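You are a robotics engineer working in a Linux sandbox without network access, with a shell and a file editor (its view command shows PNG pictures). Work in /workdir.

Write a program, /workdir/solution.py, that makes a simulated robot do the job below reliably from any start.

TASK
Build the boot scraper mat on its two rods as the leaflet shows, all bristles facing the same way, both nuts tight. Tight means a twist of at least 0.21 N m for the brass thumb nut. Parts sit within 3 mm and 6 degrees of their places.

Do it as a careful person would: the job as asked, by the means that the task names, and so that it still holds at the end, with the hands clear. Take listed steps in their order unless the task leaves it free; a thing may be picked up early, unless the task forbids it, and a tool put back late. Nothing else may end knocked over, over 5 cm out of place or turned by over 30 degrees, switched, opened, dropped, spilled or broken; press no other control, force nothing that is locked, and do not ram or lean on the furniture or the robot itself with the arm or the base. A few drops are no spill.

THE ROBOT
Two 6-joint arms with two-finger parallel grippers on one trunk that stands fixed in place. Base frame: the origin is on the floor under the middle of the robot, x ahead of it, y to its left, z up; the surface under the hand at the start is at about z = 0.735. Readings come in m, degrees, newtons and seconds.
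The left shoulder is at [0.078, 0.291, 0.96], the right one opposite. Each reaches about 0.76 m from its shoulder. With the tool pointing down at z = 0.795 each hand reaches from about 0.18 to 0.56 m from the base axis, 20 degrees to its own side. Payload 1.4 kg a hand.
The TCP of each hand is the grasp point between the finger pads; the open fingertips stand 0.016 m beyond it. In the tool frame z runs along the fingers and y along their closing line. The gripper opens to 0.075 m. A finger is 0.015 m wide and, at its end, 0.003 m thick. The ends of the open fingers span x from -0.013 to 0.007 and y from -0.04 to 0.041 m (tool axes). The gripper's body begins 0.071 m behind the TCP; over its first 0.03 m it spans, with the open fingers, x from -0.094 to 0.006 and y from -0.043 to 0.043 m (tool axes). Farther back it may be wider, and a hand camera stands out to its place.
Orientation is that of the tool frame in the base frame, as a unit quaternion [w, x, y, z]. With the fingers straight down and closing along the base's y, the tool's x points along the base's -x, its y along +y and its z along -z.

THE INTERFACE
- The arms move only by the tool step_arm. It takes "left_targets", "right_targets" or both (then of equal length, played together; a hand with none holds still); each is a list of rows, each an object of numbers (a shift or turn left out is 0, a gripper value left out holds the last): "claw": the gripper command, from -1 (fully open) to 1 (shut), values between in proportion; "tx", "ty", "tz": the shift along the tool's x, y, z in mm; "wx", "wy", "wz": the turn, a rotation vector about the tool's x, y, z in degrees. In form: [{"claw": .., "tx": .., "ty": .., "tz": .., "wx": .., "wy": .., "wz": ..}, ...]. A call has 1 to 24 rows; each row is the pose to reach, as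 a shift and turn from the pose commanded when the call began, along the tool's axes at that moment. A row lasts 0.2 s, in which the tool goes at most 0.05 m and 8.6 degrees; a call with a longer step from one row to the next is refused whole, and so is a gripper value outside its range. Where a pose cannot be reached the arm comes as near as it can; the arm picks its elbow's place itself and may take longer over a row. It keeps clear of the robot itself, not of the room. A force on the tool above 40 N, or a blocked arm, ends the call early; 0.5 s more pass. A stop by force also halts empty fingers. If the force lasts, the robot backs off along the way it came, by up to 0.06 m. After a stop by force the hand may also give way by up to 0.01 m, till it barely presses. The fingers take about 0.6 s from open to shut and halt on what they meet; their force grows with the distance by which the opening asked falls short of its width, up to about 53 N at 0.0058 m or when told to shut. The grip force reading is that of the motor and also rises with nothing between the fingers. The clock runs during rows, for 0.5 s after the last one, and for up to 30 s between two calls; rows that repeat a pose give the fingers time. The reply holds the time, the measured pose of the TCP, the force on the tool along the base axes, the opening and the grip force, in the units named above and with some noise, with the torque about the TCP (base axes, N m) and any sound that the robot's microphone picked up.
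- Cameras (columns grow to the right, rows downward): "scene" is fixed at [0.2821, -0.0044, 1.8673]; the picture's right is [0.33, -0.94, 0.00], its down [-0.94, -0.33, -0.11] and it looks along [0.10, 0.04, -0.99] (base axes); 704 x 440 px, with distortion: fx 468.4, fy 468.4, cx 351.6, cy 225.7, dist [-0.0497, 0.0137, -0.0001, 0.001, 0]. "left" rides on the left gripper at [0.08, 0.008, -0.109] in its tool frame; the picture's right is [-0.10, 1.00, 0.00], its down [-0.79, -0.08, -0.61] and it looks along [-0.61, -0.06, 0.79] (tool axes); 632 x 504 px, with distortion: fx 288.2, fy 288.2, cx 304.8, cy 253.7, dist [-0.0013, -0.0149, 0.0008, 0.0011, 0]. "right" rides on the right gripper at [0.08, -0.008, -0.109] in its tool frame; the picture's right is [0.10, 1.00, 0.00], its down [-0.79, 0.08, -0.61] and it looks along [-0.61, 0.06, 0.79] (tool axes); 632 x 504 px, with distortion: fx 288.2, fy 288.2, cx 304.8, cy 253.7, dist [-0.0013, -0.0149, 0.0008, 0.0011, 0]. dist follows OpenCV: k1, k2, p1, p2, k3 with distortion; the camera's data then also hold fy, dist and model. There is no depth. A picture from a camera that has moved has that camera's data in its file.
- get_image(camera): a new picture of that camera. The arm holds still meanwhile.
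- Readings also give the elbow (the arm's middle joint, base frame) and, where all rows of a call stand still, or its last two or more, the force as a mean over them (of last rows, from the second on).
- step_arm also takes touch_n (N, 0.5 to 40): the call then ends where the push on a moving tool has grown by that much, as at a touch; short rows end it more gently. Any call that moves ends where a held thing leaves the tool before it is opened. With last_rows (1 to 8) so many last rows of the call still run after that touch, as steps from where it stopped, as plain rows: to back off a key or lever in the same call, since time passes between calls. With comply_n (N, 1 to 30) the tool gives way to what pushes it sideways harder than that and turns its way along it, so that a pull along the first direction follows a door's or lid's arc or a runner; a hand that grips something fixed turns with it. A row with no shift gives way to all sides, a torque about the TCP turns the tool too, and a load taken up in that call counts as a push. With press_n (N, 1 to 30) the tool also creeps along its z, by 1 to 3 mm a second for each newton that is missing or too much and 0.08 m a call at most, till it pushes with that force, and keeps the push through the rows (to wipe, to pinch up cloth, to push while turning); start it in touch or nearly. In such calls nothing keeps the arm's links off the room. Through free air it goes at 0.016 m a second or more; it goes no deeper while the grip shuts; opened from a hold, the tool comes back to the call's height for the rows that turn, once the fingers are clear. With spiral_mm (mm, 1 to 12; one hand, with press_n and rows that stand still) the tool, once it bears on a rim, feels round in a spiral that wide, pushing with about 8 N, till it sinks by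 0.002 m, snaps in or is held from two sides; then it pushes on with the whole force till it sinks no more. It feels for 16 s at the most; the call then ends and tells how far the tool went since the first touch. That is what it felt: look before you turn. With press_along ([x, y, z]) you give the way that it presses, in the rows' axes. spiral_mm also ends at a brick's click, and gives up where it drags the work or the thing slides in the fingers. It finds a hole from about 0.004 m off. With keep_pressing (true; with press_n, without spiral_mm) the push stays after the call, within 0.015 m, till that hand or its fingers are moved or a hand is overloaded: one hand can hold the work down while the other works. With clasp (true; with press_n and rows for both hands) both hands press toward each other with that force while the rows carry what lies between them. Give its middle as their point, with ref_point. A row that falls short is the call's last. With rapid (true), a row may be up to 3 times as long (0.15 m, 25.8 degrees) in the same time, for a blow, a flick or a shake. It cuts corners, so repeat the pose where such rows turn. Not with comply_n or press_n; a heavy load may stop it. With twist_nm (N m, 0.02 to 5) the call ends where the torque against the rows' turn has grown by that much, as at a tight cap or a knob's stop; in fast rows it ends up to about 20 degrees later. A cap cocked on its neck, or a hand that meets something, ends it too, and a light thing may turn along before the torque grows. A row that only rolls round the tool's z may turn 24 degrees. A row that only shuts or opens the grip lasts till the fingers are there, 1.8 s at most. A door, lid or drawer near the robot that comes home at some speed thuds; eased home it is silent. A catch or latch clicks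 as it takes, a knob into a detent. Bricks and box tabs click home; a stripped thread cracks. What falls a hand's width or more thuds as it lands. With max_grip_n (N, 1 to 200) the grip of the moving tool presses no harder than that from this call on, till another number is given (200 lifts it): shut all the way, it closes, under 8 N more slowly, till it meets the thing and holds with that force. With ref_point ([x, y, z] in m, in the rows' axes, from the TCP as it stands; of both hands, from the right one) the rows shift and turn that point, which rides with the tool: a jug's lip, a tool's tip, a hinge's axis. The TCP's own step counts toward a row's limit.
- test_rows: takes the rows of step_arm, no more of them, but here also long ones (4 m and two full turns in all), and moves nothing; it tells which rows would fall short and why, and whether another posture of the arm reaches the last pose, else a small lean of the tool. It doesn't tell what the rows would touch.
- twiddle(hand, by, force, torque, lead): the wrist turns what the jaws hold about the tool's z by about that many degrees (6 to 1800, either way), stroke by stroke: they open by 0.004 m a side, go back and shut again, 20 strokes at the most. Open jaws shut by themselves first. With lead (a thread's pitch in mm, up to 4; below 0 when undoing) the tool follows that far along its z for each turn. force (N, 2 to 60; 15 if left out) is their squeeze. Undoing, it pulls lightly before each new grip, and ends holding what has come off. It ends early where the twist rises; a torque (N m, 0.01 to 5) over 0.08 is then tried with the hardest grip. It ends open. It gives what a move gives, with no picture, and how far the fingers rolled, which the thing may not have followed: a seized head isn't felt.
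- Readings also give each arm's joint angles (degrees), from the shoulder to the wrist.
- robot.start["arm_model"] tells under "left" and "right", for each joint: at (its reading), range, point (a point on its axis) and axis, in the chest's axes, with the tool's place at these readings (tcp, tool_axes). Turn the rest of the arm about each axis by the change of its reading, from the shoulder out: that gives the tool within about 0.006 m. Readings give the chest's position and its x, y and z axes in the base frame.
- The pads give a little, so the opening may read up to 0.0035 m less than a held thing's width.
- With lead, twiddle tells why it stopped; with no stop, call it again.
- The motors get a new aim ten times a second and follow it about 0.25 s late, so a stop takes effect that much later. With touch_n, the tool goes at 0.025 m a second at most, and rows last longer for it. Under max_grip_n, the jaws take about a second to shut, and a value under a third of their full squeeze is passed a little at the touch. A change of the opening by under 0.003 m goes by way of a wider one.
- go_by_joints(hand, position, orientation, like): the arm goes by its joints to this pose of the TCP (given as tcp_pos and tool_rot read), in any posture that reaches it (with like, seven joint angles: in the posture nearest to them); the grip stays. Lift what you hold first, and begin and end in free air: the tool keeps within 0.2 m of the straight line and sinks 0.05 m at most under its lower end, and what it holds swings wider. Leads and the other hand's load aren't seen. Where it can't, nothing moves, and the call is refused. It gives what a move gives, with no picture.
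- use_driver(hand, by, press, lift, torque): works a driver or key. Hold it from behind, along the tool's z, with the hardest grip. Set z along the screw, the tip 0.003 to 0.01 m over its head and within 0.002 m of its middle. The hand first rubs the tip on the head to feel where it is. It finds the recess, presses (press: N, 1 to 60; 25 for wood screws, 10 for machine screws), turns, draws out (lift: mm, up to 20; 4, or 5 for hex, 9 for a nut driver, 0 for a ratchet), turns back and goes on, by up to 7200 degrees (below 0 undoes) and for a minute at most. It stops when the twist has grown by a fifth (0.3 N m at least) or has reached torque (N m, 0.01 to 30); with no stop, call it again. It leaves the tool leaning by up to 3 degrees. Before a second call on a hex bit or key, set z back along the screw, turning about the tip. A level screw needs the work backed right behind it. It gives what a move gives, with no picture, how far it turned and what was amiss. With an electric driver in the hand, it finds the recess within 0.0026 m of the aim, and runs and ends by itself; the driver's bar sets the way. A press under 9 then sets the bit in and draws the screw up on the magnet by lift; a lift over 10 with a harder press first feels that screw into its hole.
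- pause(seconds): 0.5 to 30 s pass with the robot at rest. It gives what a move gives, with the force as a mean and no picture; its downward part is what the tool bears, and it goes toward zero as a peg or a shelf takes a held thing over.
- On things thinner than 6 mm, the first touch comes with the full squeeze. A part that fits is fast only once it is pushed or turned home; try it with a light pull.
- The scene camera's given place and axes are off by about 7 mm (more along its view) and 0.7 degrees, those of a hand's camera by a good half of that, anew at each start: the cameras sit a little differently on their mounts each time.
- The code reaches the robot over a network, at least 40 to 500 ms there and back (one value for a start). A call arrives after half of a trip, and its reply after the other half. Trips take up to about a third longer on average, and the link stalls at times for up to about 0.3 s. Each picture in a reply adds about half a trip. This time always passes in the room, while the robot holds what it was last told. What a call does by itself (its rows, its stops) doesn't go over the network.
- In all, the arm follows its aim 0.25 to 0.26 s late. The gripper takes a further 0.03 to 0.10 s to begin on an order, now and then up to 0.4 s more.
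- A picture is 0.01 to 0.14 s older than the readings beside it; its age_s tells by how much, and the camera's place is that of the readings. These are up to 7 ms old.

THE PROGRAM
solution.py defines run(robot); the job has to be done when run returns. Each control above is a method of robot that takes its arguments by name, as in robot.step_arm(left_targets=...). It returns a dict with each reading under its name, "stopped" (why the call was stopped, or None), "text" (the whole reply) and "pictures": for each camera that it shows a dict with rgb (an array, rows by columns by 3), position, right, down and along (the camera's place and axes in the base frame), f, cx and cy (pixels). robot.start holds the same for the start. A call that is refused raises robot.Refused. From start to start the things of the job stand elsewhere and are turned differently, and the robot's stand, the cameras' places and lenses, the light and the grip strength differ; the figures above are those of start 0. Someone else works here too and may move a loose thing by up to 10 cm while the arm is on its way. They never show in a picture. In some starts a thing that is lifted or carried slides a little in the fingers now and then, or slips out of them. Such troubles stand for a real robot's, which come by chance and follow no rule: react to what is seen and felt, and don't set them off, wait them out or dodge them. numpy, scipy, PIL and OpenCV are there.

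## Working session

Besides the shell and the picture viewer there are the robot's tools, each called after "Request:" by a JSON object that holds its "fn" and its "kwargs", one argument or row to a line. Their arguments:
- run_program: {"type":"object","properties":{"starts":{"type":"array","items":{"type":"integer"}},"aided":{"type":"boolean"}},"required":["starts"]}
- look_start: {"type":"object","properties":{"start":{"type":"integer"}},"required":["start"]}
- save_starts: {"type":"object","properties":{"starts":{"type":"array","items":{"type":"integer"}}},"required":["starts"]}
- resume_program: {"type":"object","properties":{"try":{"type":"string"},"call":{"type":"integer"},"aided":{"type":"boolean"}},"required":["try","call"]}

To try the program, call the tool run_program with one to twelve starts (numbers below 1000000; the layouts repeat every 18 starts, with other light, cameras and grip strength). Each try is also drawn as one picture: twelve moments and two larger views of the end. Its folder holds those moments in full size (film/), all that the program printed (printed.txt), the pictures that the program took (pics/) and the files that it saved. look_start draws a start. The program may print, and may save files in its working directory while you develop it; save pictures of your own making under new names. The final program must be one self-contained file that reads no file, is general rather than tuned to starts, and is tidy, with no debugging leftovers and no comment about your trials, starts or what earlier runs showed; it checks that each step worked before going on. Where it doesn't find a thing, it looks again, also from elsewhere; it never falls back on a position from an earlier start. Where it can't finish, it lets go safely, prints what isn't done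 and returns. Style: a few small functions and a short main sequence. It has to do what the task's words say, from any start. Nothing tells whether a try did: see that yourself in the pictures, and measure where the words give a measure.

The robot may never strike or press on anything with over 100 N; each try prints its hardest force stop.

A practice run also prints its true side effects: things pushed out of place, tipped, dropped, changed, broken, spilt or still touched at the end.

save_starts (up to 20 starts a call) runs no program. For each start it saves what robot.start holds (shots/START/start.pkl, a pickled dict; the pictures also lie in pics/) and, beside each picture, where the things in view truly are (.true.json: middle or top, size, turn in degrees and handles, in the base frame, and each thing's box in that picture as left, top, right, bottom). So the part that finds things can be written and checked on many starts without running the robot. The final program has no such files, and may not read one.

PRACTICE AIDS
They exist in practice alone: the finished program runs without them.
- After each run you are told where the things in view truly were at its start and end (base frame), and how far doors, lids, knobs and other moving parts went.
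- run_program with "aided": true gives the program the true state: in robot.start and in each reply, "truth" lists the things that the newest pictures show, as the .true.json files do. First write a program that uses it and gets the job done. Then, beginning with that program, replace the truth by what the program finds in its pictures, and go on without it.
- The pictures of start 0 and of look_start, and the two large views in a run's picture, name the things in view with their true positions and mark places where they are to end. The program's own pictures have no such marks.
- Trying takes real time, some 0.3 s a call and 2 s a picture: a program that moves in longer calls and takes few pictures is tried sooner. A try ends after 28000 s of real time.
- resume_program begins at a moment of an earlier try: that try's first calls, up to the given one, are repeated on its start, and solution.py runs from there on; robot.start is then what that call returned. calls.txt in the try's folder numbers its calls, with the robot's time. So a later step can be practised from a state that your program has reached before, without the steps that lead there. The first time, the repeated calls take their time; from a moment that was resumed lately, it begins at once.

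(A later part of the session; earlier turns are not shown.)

```bash
cd /workdir && cat src/c_model.py src/d_parts.py src/e_arm.py
```

```text
# ---------------------------------------------------------------- where an arm truly is

Sighting = namedtuple('Sighting', 'read camera slopes misses')

OFFSETS, FLEX, MOUNT, STAND = (slice(k, k + 6) for k in range(0, 24, 6))
USUAL_FLEX = np.array([0, 0.08, -0.05, 0.33, 0.5, 0])
JOINT_PLAY = np.array([0.08, 0.1, 0.1, 0.12, 0.12, 0.15])


def read_pose(reply, name):
    pose = shift(*reply[name + '_tcp_pos'])
    pose[:3, :3] = Rotation.from_quat(np.roll(reply[name + '_tool_rot'], -1)).as_matrix()
    return pose


class Model:
    """Tells an arm's true poses from its readings, and learns that from sightings of the fixture.

    Its terms are the joints' offsets, their flex under gravity, the camera's mount and the fixture's stand."""

    def __init__(self, name, start):
        self.side = 1 if name == 'left' else -1
        self.foot = shift(0.06, 0.3 * self.side, 0.96)
        self.lens = self.given_lens = inv(read_pose(start, name)) @ given_pose(start['pictures'][name])
        self.fixture = shift(0.45, 0, BOARD_LEVEL)
        self.terms, self.sightings = np.zeros(24), []
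        self.prior = np.diag([1, 1, 1, 2, 2.5, 3.5] + [0.01, 0.06, 0.12, 0.25, 0.5, 0.5] + [0.0] * 12)
        self.prior[MOUNT, MOUNT], self.prior[STAND, STAND] = doubt(0.003, 0.006, 0.35, 0.35), doubt(0.03, 0.002, 0.05, 1)
        self.spread = self.prior

    @property
    def base(self):
        """The robot's base frame in the fixture's frame."""
        return inv(self.fixture @ to_pose(self.terms[STAND]))

    @property
    def stand(self):
        """The foot of the arm in the fixture's frame."""
        return self.base @ self.foot

    @property
    def mount(self):
        """The camera in the tool's frame."""
        return self.lens @ to_pose(self.terms[MOUNT])

    def error(self, joints, terms=None):
        """How far the true joint angles lie from the read ones."""
        terms = self.terms if terms is None else terms
        return terms[..., OFFSETS] + (terms[..., FLEX] + USUAL_FLEX) * gravity_torques(joints)

    def reading(self, joints):
        return joints - self.error(joints - self.error(joints))

    def tool(self, joints):
        return self.stand @ link_frames(joints)[-1]

    def solve(self, tool):
        return solve_joints(inv(self.stand) @ tool)

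    def room(self, joints):
        """How many degrees the joints are from the nearest end of their range."""
        read = (joints - self.terms[OFFSETS]) * [-self.side, 1, 1, 1, self.side, -self.side] + READ_ZERO
        return np.nan_to_num(np.minimum(read - READ_RANGE[0], READ_RANGE[1] - read).min(-1), nan=-99)

    def camera(self, read, terms):
        stand = inv(self.fixture @ to_pose(terms[..., STAND])) @ self.foot
        return stand @ link_frames(read + self.error(read, terms))[-1] @ self.lens @ to_pose(terms[..., MOUNT])

    def expect(self, read):
        """The camera's pose, and how far the fixture may seem off from there: in all, and by the joints' play."""
        poses = self.camera(read, self.terms + np.vstack([np.zeros(24), 1e-3 * np.eye(24)]))
        slopes = to_step(poses[0] @ inv(poses[1:])).T / 1e-3
        play = np.hstack([slopes[:, OFFSETS] * JOINT_PLAY, slopes[:, MOUNT] @ doubt(2e-4, 2e-4, 0.03, 0.03)])
        return poses[0], widened(slopes @ self.spread, play), play

    def learn(self, read, camera, fit):
        """Adds a sighting, given the fit of the fixture as seen from camera."""
        blur = fit.slopes @ self.expect(read)[2]
        weight = inv(np.linalg.cholesky(np.eye(6) + blur @ blur.T))
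        self.sightings.append(Sighting(read, inv(fit.pose) @ camera, weight @ fit.slopes, weight @ fit.misses))
        del self.sightings[7:-24]
        self.adjust()

    def learn_mount(self, pictures):
        """Finds how the camera sits from where the open fingers show in its pictures."""
        views = [View(picture, self.lens, np.full(3, 140.0)) for picture in pictures]
        spread = to_step(self.lens @ to_pose(1e-3 * self.prior[MOUNT, MOUNT].T) @ inv(self.lens)).T / 1e-3
        fit = locate(views, finger_edges(FULL_OPENING), np.eye(4), spread, (8, 5, 3, 2), 4)
        DEBUG('mount', round(fit.support, 2), (to_step(inv(self.lens) @ inv(fit.pose) @ self.lens) * 1e3)[:3].round(1), (self.terms[MOUNT] * 1e3)[:3].round(1))
        if fit.support > 0.65:
            self.lens, self.terms[MOUNT] = inv(fit.pose) @ self.lens, 0
            about_tips = inv(self.lens) @ to_pose(1e-3 * doubt(0.0006, 0.0006, 0.35, 0.35)) @ self.lens
            self.prior[MOUNT, MOUNT] = to_step(about_tips).T / 1e-3
            self.adjust()

    def adjust(self):
        """Solves the terms anew from all sightings."""
        seen = Sighting(*map(np.array, zip(*self.sightings)))
        for _ in range(4):
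            terms = self.terms + np.vstack([np.zeros(24), 1e-4 * np.eye(24)])
            drift = seen.camera @ inv(self.camera(seen.read, terms[:, None]))
            misses = seen.misses + (seen.slopes @ to_step(drift)[..., None])[..., 0]
            misses = (misses / np.sqrt(1 + (misses[0] ** 2).sum(1, keepdims=True) / 25)).reshape(25, -1)
            system = np.vstack([(misses[1:] - misses[0]).T / 1e-4, inv(self.prior)])
            self.terms = self.terms - np.linalg.lstsq(system, np.r_[misses[0], inv(self.prior) @ self.terms], rcond=None)[0]
        self.spread = inv(np.linalg.qr(system, 'r'))


# ---------------------------------------------------------------- the parts

Kind = namedtuple('Kind', 'name count shape height width long waist bite sink caught release')

HOLE = 0.0045
SLAT = Kind('slat', 3, [BASE] + [Round((0, y, 0.0174), HOLE, 0, '') for y in (ROD_Y, -ROD_Y)], 0.018, 0.036, True, 0.011, 0.008, 0.016, 0.007, 0.025)
BAR = Kind('bristle bar', 3, [Box((0.0047, 0, 0.011), (0.0133, 0.1346, 0.0109), 'light'),
                              Box((-0.018, 0, 0.0108), (0.0094, 0.1313, 0.0085), 'coir')]
           + [Round((0, y, 0.0219), HOLE, 0, '') for y in (ROD_Y, -ROD_Y)], 0.022, 0.046, True, 0.012, 0.009, 0.018, 0.007, 0.029)
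SPACER = Kind('spacer', 8, [Round((0, 0, 0.0078), 0.01175, 0.0074, 'black'), Round((0, 0, 0.0155), HOLE, 0, '')],
              0.016, 0.024, False, 0.0095, 0.007, 0.012, 0.006, 0.04)
WASHER = Kind('washer', 2, [Round((0, 0, 0.001), 0.01175, 0.001, 'any'), Round((0, 0, 0.002), 0.0043, 0, '')],
              0.002, 0.024, False, 0.001, 0.006, 0.007, 0.004, 0.04)
NUT = Kind('nut', 2, [Round((0, 0, 0.0096), 0.0145, 0.005, 'brass'), Round((0, 0, 0.0023), 0.008, 0.0023, 'brass'),
                      Round((0, 0, 0.015), 0.0038, 0, '')], 0.015, 0.0295, False, 0.01, 0.0065, 0.012, 0.002, 0.046)
KINDS = (BAR, SLAT, SPACER, NUT, WASHER)
CRADLE = [BASE] + RAILS + STOPS


class Part:
    """A part, with its pose: the origin is under its middle, a long part lies along y, bristles to -x."""

    def __init__(self, kind, pose):
        self.kind, self.pose, self.placed = kind, pose, False

    def blocks(self):
        return blocks_of(self.kind.shape, self.pose)

    def holes(self, pose=None):
        """The lower mouths of its holes, as it is or in that pose."""
        return place(self.pose if pose is None else pose, np.array([(0, ROD_Y, 0), (0, -ROD_Y, 0)]) * self.kind.long)

    def at_rods(self):
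        return (norm(abs(self.holes()[:, :2]) - (0, ROD_Y), axis=1) < 0.012).all()

    def balls(self):
        """Balls that fill it, in its own frame."""
        if self.kind.long:
            middle = 0.018 - self.kind.width / 2
            return np.vstack([beads((middle + x, -0.125, self.kind.height / 2), (middle + x, 0.125, self.kind.height / 2),
                                    self.kind.height / 2, 14) for x in np.array([-0.5, 0.5]) * (self.kind.width - self.kind.height)])
        radius = min(self.kind.height / 2, 0.006)
        rim = place(turn(2, np.arange(0, 360, 45)), np.array([[self.kind.width / 2 - radius, 0, self.kind.height / 2]]))[:, 0]
        return np.c_[rim, np.full(8, radius)]


def ground_under(point):
    """The height of what lies under a point: a peg, the board or the table; in front, they end together."""
    if min(norm(point[:2] - peg.middle[:2]) for peg in PEGS) < 0.008:
        return 0.012
    x, y = point[:2] - BOARD.middle[:2]
    return 0.0 if x < BOARD.half[0] and abs(y) < BOARD.half[1] else TABLE_Z


def resting(kind, pose, bias=0.0):
    """The pose with which a part lies at that place; a long one may tip over the board's edge, the sooner for bias."""
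    level = shift(*pose[:2, 3]) @ turn(2, heading(pose))
    if not kind.long:
        return shift(z=ground_under(pose[:3, 3])) @ level
    middle, half = kind.shape[0][:2]
    sole = np.array(list(product(np.linspace(-half[0], half[0], 5), np.linspace(-half[1], half[1], 28), [0])))
    ground = [ground_under(point) for point in place(level @ shift(middle[0]), sole)]
    height, across, along = linprog([1, bias, 0], -np.c_[np.ones(len(sole)), sole[:, :2]], np.negative(ground), bounds=(None, None)).x
    return level @ shift(middle[0], 0, height) @ turn(1, -np.degrees(across)) @ turn(0, np.degrees(along)) @ shift(-middle[0])


def fit_lying(views, kind, guess):
    """Fits a part that lies within about a centimetre of the guess; a washer's guess is its peg."""
    if kind is WASHER:
        return refine(views, kind.shape, guess, doubt(0.0008, 0.0004, 1, 0))
    rough = np.diag([0.008, 0.008, 0.003, 1.5, 3, 3]) if kind.long else doubt(0.008, 0.001, 1, 0)
    fine = np.diag([0.004, 0.004, 0.001, 0.7, 2, 2]) if kind.long else doubt(0.004, 0.0005, 0.5, 0)
    fits = []
    for bias in (-0.006, 0.006, 0, 0):
        if len(fits) < 2 or max(fit.support for fit in fits) < 0.65:
            pose = search(views, kind.shape, resting(kind, guess, bias), rough, (5, 3, 2), 0.3 * len(fits), 150)
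            fits.append(refine(views, kind.shape, resting(kind, pose, bias), fine, pose))
    return max(fits, key=lambda fit: fit.merit)


def best_views(views, kind, pose, count):
    """The views that show most of a part."""
    def worth(view):
        edge, pixel = view.edges(kind.shape, pose)
        return (edge.weight / pixel).sum() * (1 + unit(view.eye - pose[:3, 3])[2])
    return sorted(views, key=worth, reverse=True)[:count]


def find_parts(views, kind, count, known):
    """Finds up to count parts of a kind that lie about, apart from the known parts."""
    yaws = np.arange(0, 360 if kind is BAR else 180, 5) if kind.long else [0]
    guesses = [shift(*peg.middle) for peg in PEGS] if kind is WASHER else likely_places(top_view(views), kind.shape, yaws, count + 3)
    taken = blocks_of(CRADLE) + [block for part in known for block in part.blocks()]
    fits = [fit_lying(best_views(views, kind, resting(kind, guess), 4), kind, resting(kind, guess)) for guess in guesses]
    parts = []
    for fit in sorted(fits, key=lambda fit: -fit.merit):
        part = Part(kind, fit.pose)
        clear = gap_to_blocks(place_balls(part.pose, part.balls()), taken) > -0.45 * min(kind.height, 0.012)
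        DEBUG(kind.name, round(fit.merit, 2), round(fit.contrast, 2), round(fit.support, 2), fit.shown.round(), clear, STEP(part.pose))
        if fit.merit > 0.25 and fit.shown.sum() > 20 and clear and len(parts) < count:
            parts.append(part)
            taken += part.blocks()
    return parts


# ---------------------------------------------------------------- moving an arm

ROW_KEYS = ('tx', 'ty', 'tz', 'wx', 'wy', 'wz')
FRICTION = np.array([0.2, 0.4, 0.48, 0.35, 0.4, 0.27])
NOTHING = np.zeros((0, 4))


def paced(waypoints, metres, degrees):
    """Joint angles along a path, so close that the tool goes and turns no more than given between them."""
    rows = []
    for start, end in zip(waypoints, waypoints[1:]):
        fine = np.linspace(start, end, 41)
        tools = link_frames(fine)[-1]
        steps = to_step(inv(tools[:-1]) @ tools[1:])
        cost = np.max([norm(steps[:, :3], axis=1) / metres, norm(steps[:, 3:], axis=1) / degrees,
                       abs(np.diff(fine, axis=0)).max(1) / (1.3 * degrees)], axis=0) + 1e-9
        cost = np.r_[0, np.cumsum(cost)]
        shares = np.interp(np.linspace(0, cost[-1], int(cost[-1]) + 2)[1:], cost, np.linspace(0, 1, 41))
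        rows.extend(start + np.outer(shares, end - start))
    return np.array(rows)


def between(start, end, count):
    """Poses on the straight way from start to end."""
    return start @ to_pose(np.outer(np.linspace(0, 1, count), to_step(inv(start) @ end)))


class Arm:
    """One arm. Joint angles are true ones, apart from those named read and aim."""

    def __init__(self, robot, name):
        self.robot, self.name, self.model = robot, name, Model(name, robot.start)
        self.other = self.white = self.view = self.load = self.hold = self.width = None
        self.claw, self.sag = -1.0, np.zeros(6)
        self.note(robot.start)
        self.aim = self.read

    def note(self, reply):
        self.read = solve_joints(inv(self.model.foot) @ read_pose(reply, self.name))
        self.opening = reply[self.name + '_grip_width']
        self.reply = reply
        if self.load:
            self.load.pose = self.tool @ self.hold

    @property
    def joints(self):
        return self.read + self.model.error(self.read)

    @property
    def tool(self):
        return self.model.tool(self.joints)

    def balls(self, joints=None, opening=None, cargo=None):
        """The balls that fill the links, and those that fill the hand with its cargo."""
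        frames = [self.model.stand @ frame for frame in link_frames(self.joints if joints is None else joints)]
        hand = hand_balls(self.opening if opening is None else opening)
        hand = hand if cargo is None else np.vstack([hand, cargo])
        links = np.concatenate([place_balls(frames[k], balls) for k, balls in LINK_BALLS.items()], -2)
        return links, place_balls(frames[-1], hand)

    def cargo(self):
        """The balls of what it holds, in the tool's frame."""
        return place_balls(self.hold, self.load.balls()) if self.load else NOTHING

    def send(self, aims, **options):
        """Plays rows, given as joint angles to be read; tells why the arm stopped early, if it did."""
        for first in range(0, len(aims), 24):
            batch = aims[first:first + 24]
            steps = to_step(inv(link_frames(self.aim)[-1]) @ link_frames(batch)[-1]) * [1000, 1000, 1000, 1, 1, 1]
            rows = [dict(zip(ROW_KEYS, step), claw=self.claw) for step in steps.tolist()]
            reply = self.robot.step_arm(**{self.name + '_targets': rows}, **options)
            self.note(reply)
            self.other.note(reply)
            self.aim = self.read if reply['stopped'] else batch[-1]
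            TRACE(self, batch, options, reply)
            if self.load and self.opening < self.width - 0.008:
                part, self.load = self.load, None
                raise (Failed if part.at_rods() else Lost)(f'a {part.kind.name} slipped out of the {self.name} hand')
            if reply['stopped']:
                return reply['stopped']
        return None

    def follow(self, waypoints, metres=0.035, degrees=6.5, **options):
        """Goes by the joints through the waypoints, aiming ahead of each joint by the angle that its friction takes."""
        waypoints = np.atleast_2d(waypoints)
        if np.isnan(waypoints).any():
            raise Failed(f'the {self.name} arm does not reach that far')
        reads = np.vstack([self.read, paced([self.read, *self.model.reading(waypoints)], metres, degrees)])
        if abs(reads[-1] - reads[-2]).max() > 1.5:
            reads = np.vstack([reads[:-1], reads[-2] + np.outer([0.6, 0.9, 1], reads[-1] - reads[-2])])
        aims, behind = [self.aim], self.read
        for read in reads[1:]:
            behind = np.clip(behind, read - 0.08, read + 0.08)
            aims.append(read + self.sag + FRICTION * (read - behind) / 0.08)
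        return self.send(paced(aims, 0.048, 8.3), **options)

    def settle(self, waypoints, within=0.0015, **options):
        """Goes to a place in free air and corrects until the fingers are within that distance of it."""
        goal = np.atleast_2d(waypoints)[-1]
        spots = np.vstack([np.zeros((1, 4)), self.cargo()])[:, :3]
        for _ in range(8):
            stopped = self.follow(waypoints, **options)
            if stopped:
                return stopped
            self.sag, waypoints = self.sag + (0.3 if self.load and self.load.kind.long else 0.1) * (goal - self.joints), goal
            miss = (place(self.tool, spots) - place(self.model.tool(goal), spots)) * [1, 1, 0.5]
            DEBUG('   settle', (abs(miss).max(0) * [1e3, 1e3, 2e3]).round(1), (self.joints - goal).round(2))
            if norm(miss, axis=1).max() < within:
                break
        return None

    def way_to(self, tool, start=None):
        """The joint angles along the straight way to a tool pose."""
        start = self.tool if start is None else start
        return self.model.solve(between(start, tool, int(norm((tool - start)[:3, 3]) / 0.015) + 3)[1:])

    def open(self, opening, **options):
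        self.claw = float(np.clip(1 - 2 * opening / FULL_OPENING, -1, 1))
        self.send(np.array([self.aim]), **options)
```

```bash
cd /workdir && cat src/f_cell.py src/g_survey.py
```

```text
# ---------------------------------------------------------------- the cell: both arms and what stands round them

FIXTURE = [BOARD] + CRADLE + RODS
FURNITURE = [Box((0, 0, TABLE_Z - 0.2), (1, 1.5, 0.2), ''), Box((0.455, 0, 0), (0.3, 1.5, 0.05), ''),
             Box((0.475, 0, 0), (0.3, 1.5, 0.26), '')]
ROBOT = [Box((0.045, 0, 0.868), (0.12, 0.46, 0.028), ''), Box((-0.04, 0, 1.0), (0.08, 0.07, 1.0), '')]
ROBOT_BALLS = np.array([[0.06, y, 0.925, 0.055] for y in (0.3, -0.3)])
PARKED = np.array([35, -25, 15, 75, 0, 0])


def stack_to(height, margin=0.0):
    """The room that the stack takes up to that height."""
    return Box((-0.005, 0, height / 2), (0.023 + margin, 0.135 + margin, height / 2), '')


def thinned(count, most):
    """Some ranks below count: all of the first ones, ever fewer of the later ones."""
    return np.unique(np.geomspace(1, count, most).astype(int)) - 1 if count else []


def connect(start, goal, advance, somewhere):
    """A free path, found by growing two trees toward random places and toward each other; or None."""
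    def grow(tree, target):
        path = min(tree, key=lambda path: norm(path[-1] - target))
        tree.append(path + [advance(path[-1], target)])
        return tree[-1]

    trees = [[start]], [[goal]]
    for k in range(400):
        one = grow(trees[k % 2], somewhere()) if k else [start]
        two = grow(trees[1 - k % 2], one[-1])
        if (one[-1] == two[-1]).all():
            return (one + two[-2::-1])[::-1 if k % 2 else 1]
    return None


def shortened(path, advance):
    """The path with its corners cut where that is free."""
    for _ in range(40 * (len(path) > 2)):
        first, last = np.sort(RNG.choice(len(path) - 1, 2, replace=len(path) < 3))
        start, end = (path[k] + np.clip(RNG.uniform(-0.5, 1.5), 0, 1) * (path[k + 1] - path[k]) for k in (first, last))
        if first < last and (advance(start, end) == end).all():
            path = path[:first + 1] + [start, end] + path[last + 1:]
            path = [point for point, before in zip(path, [np.inf] + path) if norm(point - before) > 1e-6]


class Cell:
    def __init__(self, robot):
        self.robot, self.parts = robot, []
        self.arms = left, right = Arm(robot, 'left'), Arm(robot, 'right')
        left.other, right.other = right, left
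        self.keep_out = [Box((0, 0, 0), (1.5, 1.5, ROD_TOP + 0.02), '')]

    def loose(self, kind):
        return [part for part in self.parts if part.kind is kind and not part.placed]

    def holder(self, part):
        return next((arm for arm in self.arms if arm.load is part), None)

    def part_blocks(self, *without):
        return [block for part in self.parts if part not in without and not self.holder(part) for block in part.blocks()]

    def gaps(self, arm, joints, opening=None, cargo=None, without=(), alone=False):
        """For each set of joint angles, the least distance from the arm and its cargo to anything else."""
        links, hand = arm.balls(joints, opening, arm.cargo() if cargo is None else cargo)
        room = blocks_of(FIXTURE + PEGS + FURNITURE) + blocks_of(ROBOT, arm.model.base) + self.part_blocks(*without)
        whole = np.concatenate([links, hand], -2)
        own = np.minimum(gap_to_balls(hand, links[:, :7]), gap_to_balls(hand, place_balls(arm.model.base, ROBOT_BALLS)))
        gaps = np.min([gap_to_blocks(whole, room), gap_to_blocks(hand, blocks_of(self.keep_out)), own - 0.005], axis=0)
        if not alone:
            gaps = np.minimum(gaps, gap_to_balls(whole, np.vstack(arm.other.balls(cargo=arm.other.cargo()))) - 0.012)
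        ahead = place(inv(arm.model.stand), links[:, -1, :3])
        folded = (ahead[:, :2] * np.c_[np.cos(np.radians(joints[:, 0])), np.sin(np.radians(joints[:, 0]))]).sum(1) < 0.08
        return np.where(folded, -1, gaps)

    def route(self, arm, goal, margin=0.018, **options):
        """Waypoints by which the arm gets to the goal clear of everything, or None."""
        ends = np.array([arm.joints, goal])
        end_gaps = self.gaps(arm, ends, **options)

        def advance(start, end):
            joints = np.linspace(start, end, int(abs(end - start).max() / 2.5) + 2)
            relaxed = (end_gaps - 0.001 + 0.0008 * abs(joints[:, None] - ends).max(2)).min(1)
            blocked = (self.gaps(arm, joints, **options) < np.minimum(margin, relaxed))[1:]
            return joints[max(blocked.argmax() - 1, 0)] if blocked.any() else end

        def somewhere():
            nodes = ends[0] + np.clip(RNG.uniform(-0.3, 1.3, (50, 1)), 0, 1) * (ends[1] - ends[0]) + RNG.normal(0, RNG.uniform(5, 40), (50, 6))
            return nodes[(arm.model.room(nodes) > 4).argmax()]

        path = connect(*ends, advance, somewhere) if arm.model.room(goal) > 0 and end_gaps[1] > 0 else None
        return None if path is None else shortened(path, advance)[1:]

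    def travel(self, arm, goal, settle=False, **options):
        """Takes the arm to the goal, parking the other one if that is in the way."""
        path = self.route(arm, goal, **options) if self.gaps(arm, goal[None], **options) >= self.gaps(
            arm, goal[None], alone=True, **options).clip(max=0.012) else None
        if path is None and not arm.other.load:
            self.park(arm.other)
            path = self.route(arm, goal, **options)
        if path is None:
            raise Failed(f'no free way for the {arm.name} arm')
        arm.sag = np.zeros(6)
        stopped = arm.settle(path, 0.003) if settle else arm.follow(path)
        if stopped:
            raise Failed(f'the {arm.name} arm was stopped: {stopped}')

    def make_room(self, arm, joints):
        """Parks the other arm if it would be near the arm at any of these joint angles."""
        if gap_to_balls(np.concatenate(arm.balls(joints, cargo=arm.cargo()), -2), np.vstack(arm.other.balls())).min() < 0.03:
            self.park(arm.other)

    def park(self, arm):
        goal = PARKED * [arm.model.side, 1, 1, 1, 1, 1]
        path = self.route(arm, goal) if abs(arm.joints - goal).max() > 8 else None
        if path is not None:
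            arm.follow(path)

    # ------------------------------------------------------------ looking

    def landmarks(self):
        return FIXTURE + [body._replace(middle=part.pose[:3, 3] + body.middle)
                          for part in self.parts if part.placed for body in part.kind.shape if body.half]

    def screens(self, *without):
        """What may hide a part from a camera, apart from the arms."""
        return blocks_of(CRADLE + RODS) + [block for part in self.parts if part not in without for block in part.blocks()]

    def snap(self, arm):
        """A view from the arm's camera, posed as the arm's model expects it."""
        picture = self.robot.get_image(camera=arm.name)['pictures'][arm.name]
        read = solve_joints(inv(arm.model.foot) @ given_pose(picture) @ inv(arm.model.given_lens))
        arm.view = self.view_of(arm, picture, read, arm.other.joints, arm.other.opening, arm.opening)
        return arm.view

    def view_of(self, arm, picture, read, other_joints, other_opening, opening):
        own = np.vstack(arm.balls(read + arm.model.error(read), opening))
        other = np.vstack(arm.other.balls(other_joints, other_opening)) + [0, 0, 0, 0.0005]
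        pose, spread, _ = arm.model.expect(read)
        view = View(picture, pose, arm.white, np.vstack([own, other]), blocks_of(ROBOT, arm.model.base))
        return view.but(spread=spread, taken=(arm, picture, read, other_joints, other_opening, opening))

    def fix(self, view, learn=True):
        """The view with its camera's pose corrected by the fixture's edges in it."""
        arm, _, read = view.taken[:3]
        screened = view.behind([block for part in self.parts if not part.placed for block in part.blocks()]).but(spread=EXACT)
        widths, attempts = ((8, 5, 3, 2), 10) if len(arm.model.sightings) < 5 else ((3, 2), 2)
        fit = locate([screened], self.landmarks(), np.eye(4), view.spread, widths, attempts)
        DEBUG('fix', arm.name, round(fit.support, 2), round(fit.contrast, 2), fit.shown.round(), STEP(fit.pose), 'sd', (norm(fit.spread, axis=1) * MM).round(1))
        SHOW('fix', [screened], self.landmarks(), fit.pose) if fit.support < 0.6 else None
        if fit.support > 0.6 and learn:
            arm.model.learn(read, view.pose, fit)
            view = self.view_of(*view.taken).but(pose=view.pose)
        return view.corrected(fit, 0.0003) if fit.support > 0.5 else view

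    def look(self, arm):
        return self.fix(self.snap(arm))

    def viewpoints(self, arm, target, near, far):
        """Joint angles that bring the target into the open half of the picture, and the cameras' poses there."""
        count = 8000
        tools = pointing(RNG.uniform(-120, 120, count), RNG.uniform(-30, 70, count)) @ turn(2, RNG.uniform(-100, 100, count))
        spots = unit(RNG.uniform((-0.45, -0.55, 1), (0.45, -0.25, 1), (count, 3))) * RNG.uniform(near, far, (count, 1))
        tools[:, :3, 3] = target - (tools[:, :3, :3] @ place(arm.model.mount, spots)[..., None])[..., 0]
        joints = arm.model.solve(tools)
        usable = arm.model.room(joints) > 7
        return joints[usable], tools[usable] @ arm.model.mount

    def first_free(self, arm, joints, merits, margin):
        """The best of the joint angles that are clear of everything, or None."""
        ranked = joints[np.argsort(-merits)[:900]]
        for first in range(0, len(ranked), 100):
            free = ranked[first:first + 100][self.gaps(arm, ranked[first:first + 100]) > margin]
            if len(free):
                return free[0]
        return None

    def look_down(self, arm, target, near=0.3, far=0.48):
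        """A view of the target from as steeply above as may be, in a posture unlike the earlier ones."""
        joints, cameras = self.viewpoints(arm, target, near, far)
        earlier = np.array([sighting.read for sighting in arm.model.sightings] + [arm.read])
        merits = unit(cameras[:, :3, 3] - target)[:, 2] + 0.003 * norm(joints[:, None] - earlier, axis=2).min(1).clip(max=60)
        goal = self.first_free(arm, joints, merits - 0.001 * norm(joints - arm.joints, axis=1), 0.025)
        if goal is None:
            return []
        self.travel(arm, goal)
        return [self.look(arm)]


# ---------------------------------------------------------------- getting to know the place

SURVEY_TARGETS = ((0, 0, 0.05), (-0.15, 0.12, 0), (0.06, 0.1, 0), (0, -0.05, 0.1), (-0.05, 0.33, 0), (-0.04, 0.48, 0))


def find_fixture(cell, arm):
    """Looks for the base slat in its cradle, and gives the arm's model its first sighting."""
    home, found = arm.joints, []
    for swing in (0, -15, 20, -30, 40):
        arm.follow(home + [swing * arm.model.side, 0, 0, 0, 0, 0])
        view = cell.snap(arm)
        spread, view.spread = view.spread, EXACT
        for guess, attempts in zip(likely_places(top_view([view]), CRADLE, np.arange(-12, 13, 3), 3), (20, 4, 4)):
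            fit = locate([view], FIXTURE, guess, spread, (14, 8, 4, 2), attempts, narrowed(spread, doubt(0.008, 0.014, 10, 4)))
            DEBUG('fixture', arm.name, round(fit.support, 2), round(fit.contrast, 2), fit.shown.round(), STEP(fit.pose))
            found.append((fit.merit * min(fit.shown[0] / 150, 1), fit, view))
            if found[-1][0] > 0.45:
                break
        merit, fit, view = max(found, key=lambda entry: entry[0], default=(0, None, None))
        if merit > 0.45:
            break
    if merit < 0.3:
        raise Failed('the base slat with its rods was not found')
    SHOW('first', [view], FIXTURE, fit.pose)
    arm.model.fixture = arm.model.fixture @ shift(*fit.pose[:2, 3])
    arm.model.learn(view.taken[2], view.pose, fit)
    arm.white = view.corrected(fit, 0).board_colour()
    return view


def survey(cell):
    """Views of the whole board and the table beside it, from both hands."""
    views = []
    for arm in cell.arms:
        cell.park(arm.other)
        for x, y, z in SURVEY_TARGETS:
            views += cell.look_down(arm, np.array([x, y * arm.model.side, z]))
    return views


def calibrate(cell):
    """Lifts the hands, learns where both arms truly are, and gives the views taken meanwhile."""
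    for arm in cell.arms:
        arm.follow(arm.joints + [0, -10, 0, 0, 0, 0])
    views = [find_fixture(cell, arm) for arm in cell.arms] + survey(cell)
    for arm in cell.arms:
        if len(arm.model.sightings) < 4:
            raise Failed(f'the {arm.name} camera does not see the base slat well enough')
        arm.model.learn_mount([view.picture for view in views if view.taken[0] is arm])
    cell.keep_out = []
    return [cell.fix(cell.view_of(*view.taken), learn=False) for view in views]


def take_stock(cell, views):
    """Replaces the loose parts by those that the views show."""
    cell.parts = [part for part in cell.parts if part.placed or cell.holder(part)]
    for kind in KINDS:
        missing = kind.count - sum(part.kind is kind for part in cell.parts)
        if missing:
            cell.parts += find_parts([view.behind(cell.screens()) for view in views], kind, missing, cell.parts)
    DEBUG('stock', [(kind.name, len(cell.loose(kind))) for kind in KINDS]); VIEWS('stock', views)
```

```bash
cd /workdir && cat src/h_pick.py src/i_thread.py
```

```text
# ---------------------------------------------------------------- picking up and putting down

Grasp = namedtuple('Grasp', 'merit arm part grip opening')

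PAD_REAR = np.array([(0.007, 0, 0.016), (0.007, 0, -0.02)])
PAD_FRONT = np.array([(0.007, 0, 0.016), (-0.004, 0, 0.016), (-0.02, 0, 0), (-0.039, 0, -0.02)])
ABOVE, HOVER = 0.075, 0.035
YAWS = np.arange(-180, 180, 10)
BACK = shift(z=-0.055)
HARD = 200


def pinch(kind, lean):
    """The tool in the frame of a part that it holds from above, by the part's waist."""
    tool = pointing(0, lean)
    edges = [place(tool, edge) for edge in (PAD_REAR, PAD_FRONT)]
    height = edges[1][:, 2].min() + kind.bite
    rear, front = (np.interp(height, edge[:, 2], edge[:, 0]) for edge in edges)
    return shift(-rear - min((front - rear) / 2, 0.009), 0, kind.waist - height) @ tool


def raised(tools, height):
    """Tool poses taken off a part: straight up, or along the fingers where the hand leans back."""
    poses = np.array(tools)
    poses[..., :3, 3] += height * np.where(poses[..., 2:3, 0] > 0.15, -poses[..., :3, 2], [0, 0, 1])
    return poses


def top_grips(kind, leans=(-28, -15, 0, 15, 25, 36, 44), tilts=(0, 16, -16)):
    """Tool poses, in the part's frame, for taking it from above: a long one beside its middle, a round one from any
    side, and if need be with one finger higher than the other."""
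    if kind.long:
        return np.array([shift(0.018 - kind.width / 2, y) @ turn(2, yaw) @ pinch(kind, lean)
                         for y in (-0.1, -0.08, -0.06, 0.06, 0.08, 0.1) for yaw in (90, -90) for lean in (-15, 0, 15, 30)])
    return np.vstack([turn(2, YAWS) @ shift(z=kind.waist + 0.00025 * abs(tilt)) @ turn(0, tilt) @ shift(z=-kind.waist) @ pinch(kind, lean)
                      for lean in leans for tilt in tilts])


def reach_merit(cell, arm, tools, heights, **options):
    """For each tool pose, raised by each of the heights: the least gap, capped by the joints' room; below 0 if out of reach."""
    merits = np.full(len(tools), 0.06)
    for height in heights:
        joints = arm.model.solve(raised(tools, height))
        room = arm.model.room(joints)
        merits[room < 5] = -1
        alive = merits > 0
        if alive.any():
            gaps = cell.gaps(arm, joints[alive], alone=True, **options)
            merits[alive] = np.minimum(merits[alive], np.minimum(gaps, room[alive] / 2000))
    return merits


def rate_grips(cell, arm, part, grips):
    """The grasps of a lying part that the arm can make with these grips, the best first."""
    grasps = []
    for play, penalty in ((0.018, 0), (0.01, 0.003)):
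        opening = part.kind.width + play
        merits = reach_merit(cell, arm, part.pose @ grips, (0.005, 0.025, 0.05, ABOVE), opening=opening, cargo=NOTHING, without=[part])
        grasps += [Grasp(min(merit, 0.007) + 0.1 * merit - penalty - 0.004 * max(grip[2, 0], 0) - 0.008 * abs(grip[2, 1]), arm, part, grip, opening)
                   for merit, grip in zip(merits, grips) if merit > 0.002]
        if len(grasps) > 3:
            break
    return sorted(grasps, key=lambda grasp: -grasp.merit)


def all_grasps(cell, parts, **options):
    grasps = [grasp for arm, part in product(cell.arms, parts) for grasp in rate_grips(cell, arm, part, top_grips(part.kind, **options))]
    return sorted(grasps, key=lambda grasp: -grasp.merit)


def seeming_pose(cell, arm, part):
    """Where a lying part seems to be from the arm that hovers over it."""
    view = cell.snap(arm).behind(cell.screens(part)).but(spread=EXACT)
    VIEWS('lying', [view], part.kind.name, part.pose)
    shape = part.kind.shape + [PEGS[0]._replace(middle=(0, 0, -0.006))] * (ground_under(part.pose[:3, 3]) > 0)
    spread = np.diag([0.002, 0.002, 0.0015, 0.7, 1, 0.7]) if part.kind.long else doubt(0.0018, 0.0015, 0.7, 0)
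    fit = locate([view], shape, part.pose, spread, (5, 3, 2), 4)
    if fit.support < 0.65:
        fit = max(fit, locate([view], shape, part.pose, spread @ doubt(2, 1.5, 1, 1), (8, 5, 3, 2), 6), key=lambda fit: fit.merit)
    DEBUG('lying', part.kind.name, round(fit.contrast, 2), round(fit.support, 2), fit.shown, STEP(inv(part.pose) @ fit.pose))
    SHOW('lying', [view], shape, fit.pose, 0.15 if part.kind.long else 0.04)
    if fit.shown[0] < 8:
        return part.pose
    if fit.support < 0.4 or fit.contrast < 0.15 or norm((fit.pose - part.pose)[:3, 3]) > 0.011:
        raise Lost(f'a {part.kind.name} is not where it was')
    return fit.pose


def close_on(arm, part, width, force=HARD):
    """Shuts the fingers on a part and tells whether they hold it."""
    arm.open(0, max_grip_n=force)
    DEBUG('closed', part.kind.name, arm.opening, arm.reply[arm.name + '_grasp_force'])
    if not width - 0.006 < arm.opening < width + 0.003:
        return False
    arm.load, arm.hold, arm.width = part, inv(arm.tool) @ part.pose, arm.opening
    return True


def withdraw(arm, opening, step=BACK):
    """Lets go and moves the hand away by a step along its own axes."""
    arm.load, arm.sag = None, np.zeros(6)
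    arm.open(opening, max_grip_n=HARD)
    arm.follow(arm.way_to(arm.tool @ step), metres=0.012)


def upward(arm, height=ABOVE):
    """The step, along the tool's axes, that lifts the hand."""
    return inv(arm.tool) @ raised(arm.tool, height)


def pick(cell, grasp):
    _, arm, part, grip, opening = grasp
    DEBUG('pick', arm.name, part.kind.name, round(grasp.merit * 1e3, 1), STEP(part.pose), 'tool z', (part.pose @ grip)[:3, 2].round(2), opening)
    arm.open(opening)
    above = arm.model.solve(raised(part.pose @ grip, ABOVE))
    cell.make_room(arm, np.array([above, arm.model.solve(part.pose @ grip)]))
    cell.travel(arm, above)
    arm.settle(arm.way_to(raised(part.pose @ grip, HOVER)), 0.003)
    part.pose = seeming_pose(cell, arm, part)
    stopped = arm.settle(arm.way_to(part.pose @ grip), 0.002, metres=0.01)
    DEBUG('at grasp', STEP(inv(part.pose @ grip) @ arm.tool), 'dz', ((arm.tool - part.pose @ grip)[2, 3] * 1e3).round(1))
    if stopped or not close_on(arm, part, part.kind.width):
        withdraw(arm, opening, upward(arm))
        raise Lost(f'a {part.kind.name} was not grasped')
    arm.hold = shift(y=-(arm.hold @ grip)[1, 3]) @ arm.hold
    arm.follow(arm.way_to(arm.tool @ upward(arm)), metres=0.015)


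def free_spots(cell, arm, part, grip):
    """Poses on the board, clear of everything, at which the arm can put a part down with this grip; the handiest first."""
    count = 4000
    poses = turn(2, RNG.uniform(-180, 180, count))
    poses[:, :2, 3] = RNG.uniform((-0.2, -0.4), (0.12, 0.4), (count, 2))
    balls = place_balls(poses, part.balls())
    on_board = (abs(balls[..., :2] - BOARD.middle[:2]) < np.subtract(BOARD.half[:2], 0.018)).all((1, 2))
    gaps = gap_to_blocks(balls, cell.screens(part) + blocks_of(PEGS + [stack_to(ROD_TOP, 0.035)]))
    costs = norm(poses[:, :2, 3] - (-0.11, 0), axis=1) - 5 * np.minimum(gaps, 0.04)
    poses = poses[[k for k in np.argsort(costs) if on_board[k] and gaps[k] > 0.015][:600]]
    if not len(poses):
        return poses
    merits = reach_merit(cell, arm, poses @ grip, (0.005, 0.03, ABOVE), opening=part.kind.width + 0.018, cargo=NOTHING, without=[part])
    return poses[merits > 0.005]


def put_down(cell, arm, pose):
    """Stands the part in the arm's hand at that pose."""
    part, tool = arm.load, pose @ inv(arm.hold)
    above = arm.model.solve(raised(tool, ABOVE))
    cell.make_room(arm, np.array([above, arm.model.solve(tool)]))
    cell.travel(arm, above)
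    arm.settle(arm.way_to(raised(tool, 0.02)), 0.003)
    arm.follow(arm.way_to(shift(z=-0.003) @ tool), metres=0.007)
    DEBUG('put down', STEP(pose), STEP(inv(pose) @ part.pose))
    part.pose, arm.load = resting(part.kind, part.pose), None
    withdraw(arm, part.kind.width + 0.018, upward(arm))


def relocate(cell, parts, suits):
    """Moves one of the parts to a free spot that suits and tells which; None if there is no way to."""
    grasps = all_grasps(cell, parts)
    for grasp in grasps[:1] + [grasps[k] for k in RNG.permutation(len(grasps))[:5]]:
        spots = free_spots(cell, grasp.arm, grasp.part, grasp.grip)
        for rank in thinned(len(spots), 15):
            if suits(Part(grasp.part.kind, spots[rank])):
                pick(cell, grasp)
                put_down(cell, grasp.arm, spots[rank])
                return grasp.part
    return None


def rescue_small_parts(cell):
    """Moves away the small parts that the finished stack would shut in."""
    def can_take(part, **options):
        cell.keep_out = [stack_to(ROD_TOP)]
        grasps = all_grasps(cell, [part], **options)
        cell.keep_out = []
        return grasps and grasps[0].merit > 0.005

    shut_in = [part for part in cell.loose(SPACER) + cell.loose(NUT) if (abs(part.pose[:2, 3]) < (0.13, 0.2)).all() and not can_take(part)]
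    while moved := relocate(cell, shut_in, lambda moved: can_take(moved, leans=[36], tilts=[0])):
        shut_in.remove(moved)


# ---------------------------------------------------------------- onto the rods

OVER_TIP = 0.007
TIPS = [Round((0, rod.middle[1], ROD_TOP - 0.0205), ROD_RADIUS, 0.02, 'any') for rod in RODS]


def over_rod(seat, height=OVER_TIP):
    return shift(*seat[:2, 3], ROD_TOP + height)


def looseness(kind, reach):
    """How far a part's pose may be off if its points may be off by reach."""
    return np.diag([reach, reach * (1 + kind.long), reach, (1200 - 700 * kind.long) * reach, 1200 * reach, 500 * reach * kind.long + 1e-6])


def lowest_heights(cell, arm, kind, seat, grips):
    """For each grip: how near to its seat the hand can bring a part from over the rods; infinity if not even onto them."""
    top = ROD_TOP - seat[2, 3]
    options = dict(opening=kind.release, cargo=NOTHING)
    heights = np.full(len(grips), np.inf)
    going = np.flatnonzero(reach_merit(cell, arm, seat @ grips, (top + 0.035, top + 0.015), **options) > 0.003)
    for height in np.linspace(top - kind.sink, 0, int(top / 0.008) + 1):
        for step in (np.eye(4), BACK):
            merits = reach_merit(cell, arm, seat @ grips[going] @ step, [height], **options) if len(going) else np.zeros(0)
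            going = going[merits > (0.005 if height < top - kind.sink else 0)]
        heights[going] = height
    return heights


def rod_costs(cell, arm, kind, seat, grips):
    """How awkward it is to put a part on the rods with each grip: by the way left to slide, and by a cramped arm."""
    joints = arm.model.solve(over_rod(seat) @ grips)
    costs = 0.3 * lowest_heights(cell, arm, kind, seat, grips) + 0.0002 * abs(joints[:, 4])
    return np.nan_to_num(costs + 0.004 * np.maximum(16 - arm.model.room(joints), 0), nan=np.inf, posinf=np.inf)


def watch(cell, arm, part, pose, helper=None):
    """Puts the arm's camera where it best tells a part's pose, alone or along with a helper's view."""
    joints, cameras = cell.viewpoints(arm, pose[:3, 3], 0.15 + 0.05 * part.kind.long, 0.4)
    joints, cameras = np.vstack([arm.joints, joints[:1200]]), np.vstack([[arm.tool @ arm.model.mount], cameras[:1200]])
    free = np.flatnonzero(cell.gaps(arm, joints) > 0.022)[:120]
    other, loose, landmarks = np.vstack(arm.other.balls()), looseness(part.kind, 0.004), cell.landmarks()[-12:] + RODS

    def left(view):
        aim = view.behind(blocks_of(part.kind.shape, pose) + cell.part_blocks(part)).foresee(landmarks, np.eye(4), doubt(0.001, 0.001, 0.15, 0.15))
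        return widened(view.behind(cell.screens(part)).foresee(part.kind.shape, pose, loose), carried(pose, aim))

    known, costs = loose if helper is None else left(helper), []
    for k in free:
        alone = left(arm.view.but(pose=cameras[k], balls=np.vstack([other, arm.balls(joints[k])[1]])))
        both, alone = (norm(spread, axis=1) @ [1, 1, 0.3, 3e-4, 3e-4, 1.6e-3] for spread in (narrowed(alone, known), alone))
        costs.append((both + 0.3 * alone) * (1 + 0.001 * norm(joints[k] - arm.joints)))
    for k in free[np.argsort(costs)[:8]]:
        path = cell.route(arm, joints[k])
        if path is not None:
            DEBUG('watch', arm.name, len(free), k, round(costs[list(free).index(k)] * 1e3, 2), (cameras[k, :3, 3] - pose[:3, 3]).round(2), joints[k].round())
            return arm.follow(path) if k else None
    raise Failed(f'the {arm.name} arm has no place to watch from')


def look_at_rods(cell, arm):
    """A view whose camera is placed by the ends of the rods, as far as they show."""
    view = cell.look(arm)
    screened = view.behind([block for part in cell.parts for block in part.blocks()]).but(spread=EXACT)
    fit = refine([screened], TIPS, np.eye(4), view.spread, spans=(2, 1.5))
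    DEBUG('rods', round(fit.support, 2), fit.shown, STEP(fit.pose))
    return view.corrected(fit, 0.0001) if fit.support > 0.5 else view


def measure_held(cell, arm, reach, look=look_at_rods):
    """Finds the held part with both cameras, within about reach of where it should be, and notes how it is held."""
    part = arm.load
    views = [look(cell, eye).behind(cell.screens(part)) for eye in (arm, arm.other)]
    part.pose = arm.tool @ arm.hold
    VIEWS('held', views, part.kind.name, part.pose)
    for reach, widths in ((reach, (3, 2)), (0.008, (8, 5, 3, 2))):
        fit = locate(views, part.kind.shape, part.pose, looseness(part.kind, reach), widths, 5)
        DEBUG('held', part.kind.name, round(fit.contrast, 2), (fit.met / (fit.shown + 1)).round(2), fit.shown.round(), STEP(inv(part.pose) @ fit.pose),
              'sd', (norm(fit.spread, axis=1) * MM).round(1), 'tilt', np.degrees(fit.pose[:2, 2]).round(1))
        SHOW('held', views, part.kind.shape, fit.pose, 0.16 if part.kind.long else 0.04)
        if fit.support > 0.45 and (fit.met > 0.35 * fit.shown - 2).all():
            part.pose, arm.hold = fit.pose, inv(arm.tool) @ fit.pose
            return
    raise Failed(f'the {part.kind.name} is not seen in the hand')


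def upright(part, pose):
    """That pose, turned as the part is if that does not matter."""
    return pose if part.kind.long else pose @ turn(2, heading(part.pose))


def offset_from(part, goal):
    """How far the mouths of a part's holes are from those of the goal pose, across the rods."""
    return norm((part.holes() - part.holes(goal))[:, :2], axis=1).max()


def line_up(cell, arm, over):
    """Brings the held part to a pose over the rods' ends, as both cameras see it."""
    part = arm.load
    for attempt in range(6):
        measure_held(cell, arm, 0.0015 if attempt else 0.003)
        goal = upright(part, over)
        DEBUG('offset', round(offset_from(part, goal) * 1e3, 1), STEP(inv(goal) @ part.pose))
        level = abs(part.pose[2, :2]).max() < 0.035 and abs(part.pose[2, 3] - goal[2, 3]) < 0.004
        if attempt and level and offset_from(part, goal) < 0.001 + 0.00015 * attempt:
            break
        arm.settle(arm.way_to(goal @ inv(arm.hold))[-1], 0.001)
    return goal


def dip(arm, goal, depth):
    """Lowers the held part to that depth below the rods' ends.

    It begins with the shoulder alone: at this height that is straight down, and the other joints stay put."""
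    radius = norm((inv(arm.model.stand) @ arm.load.pose)[:2, 3]) - 0.02
    entered = arm.read[1] + np.degrees((arm.load.pose[2, 3] - ROD_TOP + 0.005) / radius)
    for _ in range(3):
        if arm.read[1] < entered - 0.12:
            arm.send(arm.aim + np.outer(np.linspace(0.25, 1, 4), [0, entered + 0.25 - arm.read[1], 0, 0, 0, 0]))
    DEBUG('entered', STEP(inv(goal) @ arm.load.pose))
    if arm.load.pose[2, 3] > ROD_TOP - depth + 0.002:
        arm.follow(arm.way_to(shift(z=-OVER_TIP - depth) @ goal @ inv(arm.hold))[-1], metres=0.003)


def thread(cell, arm, seat, yaw):
    """Carries the held part over the rods, turned by yaw, and dips it onto them until it is seen to be on.

    After a miss it aims a little away from the side to which the part slid off."""
    part = arm.load
    cell.travel(arm, arm.model.solve(over_rod(seat, 0.025) @ turn(2, yaw) @ inv(arm.hold)), settle=True)
    watch(cell, arm.other, part, over_rod(seat, 0.015) @ turn(2, yaw), cell.snap(arm))
    aside = np.zeros(2)
    for _ in range(4):
        goal = line_up(cell, arm, shift(*aside) @ over_rod(seat))
        dip(arm, goal, part.kind.sink + 0.003 * (not part.kind.long))
        measure_held(cell, arm, 0.002)
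        DEBUG('dipped', STEP(inv(upright(part, over_rod(seat, 0))) @ part.pose))
        if part.holes()[:, 2].max() < ROD_TOP - part.kind.caught and offset_from(part, upright(part, seat)) < 0.003:
            return
        aside = 0.6 * aside - np.clip(0.4 * (part.pose - seat)[:2, 3], -0.001, 0.001)
        arm.settle(arm.way_to(goal @ inv(arm.hold)), 0.003)
    raise Failed(f'the {part.kind.name} does not go onto its rod')


def slide_down(cell, arm, seat):
    """Lowers a part on the rods as far as the hand can follow, and lets go.

    A long part rides loose between the fingers meanwhile, since it would lock on the rods in a firm grip."""
    part, kind = arm.load, arm.load.kind
    seat, grip = upright(part, seat), inv(arm.hold)
    start = part.pose[2, 3] - seat[2, 3]
    height = min(lowest_heights(cell, arm, kind, seat, grip[None])[0], start)
    way = arm.way_to(shift(z=height) @ seat @ grip, shift(z=start) @ seat @ grip)
    cell.make_room(arm, np.vstack([way, arm.model.solve(shift(z=height) @ seat @ grip @ BACK)]))
    if kind.long:
        arm.open(kind.release)
    if start - height > 0.004:
        arm.follow(way, metres=0.008, touch_n=5)
    DEBUG('lowered', round(height, 3), STEP(inv(seat) @ part.pose))
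    withdraw(arm, kind.release)
    part.pose = seat


def find_on_rods(cell, part, seat):
    """Looks for a released part on its rods, first on its seat, then all the way up, and tells if it is seated."""
    kind, views = part.kind, []
    arm = min(cell.arms, key=lambda arm: norm((arm.tool - seat)[:3, 3]))
    spread = np.diag([0.0007, 0.0007, 0.0015, 1, 1, 0.3 * kind.long + 1e-6])
    for eye, heights in ((arm, [0]), (arm.other, np.arange(0, ROD_TOP - seat[2, 3], 0.004))):
        watch(cell, eye, part, seat)
        views.append(cell.look(eye).behind(cell.screens(part)))
        VIEWS('seated', views, kind.name, seat)
        fit = max((locate(views, kind.shape, shift(z=height) @ seat, spread, (3, 2), 2) for height in heights), key=lambda fit: fit.merit)
        DEBUG('seated', kind.name, round(fit.contrast, 2), (fit.met / (fit.shown + 1)).round(2), fit.shown.round(), STEP(inv(seat) @ fit.pose))
        SHOW('seated', views, kind.shape, fit.pose, 0.16 if kind.long else 0.04)
        part.pose, found = fit.pose, fit.support > 0.5 and fit.merit > 0.15
        if found and part.holes()[:, 2].max() < seat[2, 3] + 0.0022:
            return True
    if not found:
        raise Lost(f'the {kind.name} is not seen on its rod')
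    return False


def press_down(cell, part, seat):
    """Pushes on the higher end of a long part that sticks on the rods, with the shut fingers."""
    end = np.sign(part.pose[2, 1])
    pokes = np.array([shift(0, end * y, part.kind.height) @ pointing(yaw, lean) @ shift(-0.004, 0, -FINGERTIP)
                      for y in (0.06, 0.04) for lean in (60, 45, 75) for yaw in range(-60, 61, 20)])
    travel = part.pose[2, 3] - seat[2, 3]
    arm, poke, merit = max(((arm, *pair) for arm in cell.arms for pair in zip(pokes, reach_merit(
        cell, arm, seat @ pokes, (travel + 0.02, travel, max(travel - 0.015, 0)), opening=0, cargo=NOTHING, without=[part]))), key=lambda entry: entry[2])
    if merit < 0.003:
        raise Failed(f'the {part.kind.name} sticks on the rods, out of reach')
    arm.open(0, max_grip_n=20)
    cell.travel(arm, arm.model.solve(shift(z=travel + 0.025) @ seat @ poke))
    arm.follow(arm.way_to(shift(z=max(travel - 0.04, -0.015)) @ seat @ poke), metres=0.008, touch_n=12)
    withdraw(arm, 0, upward(arm, 0.03) @ BACK)
```

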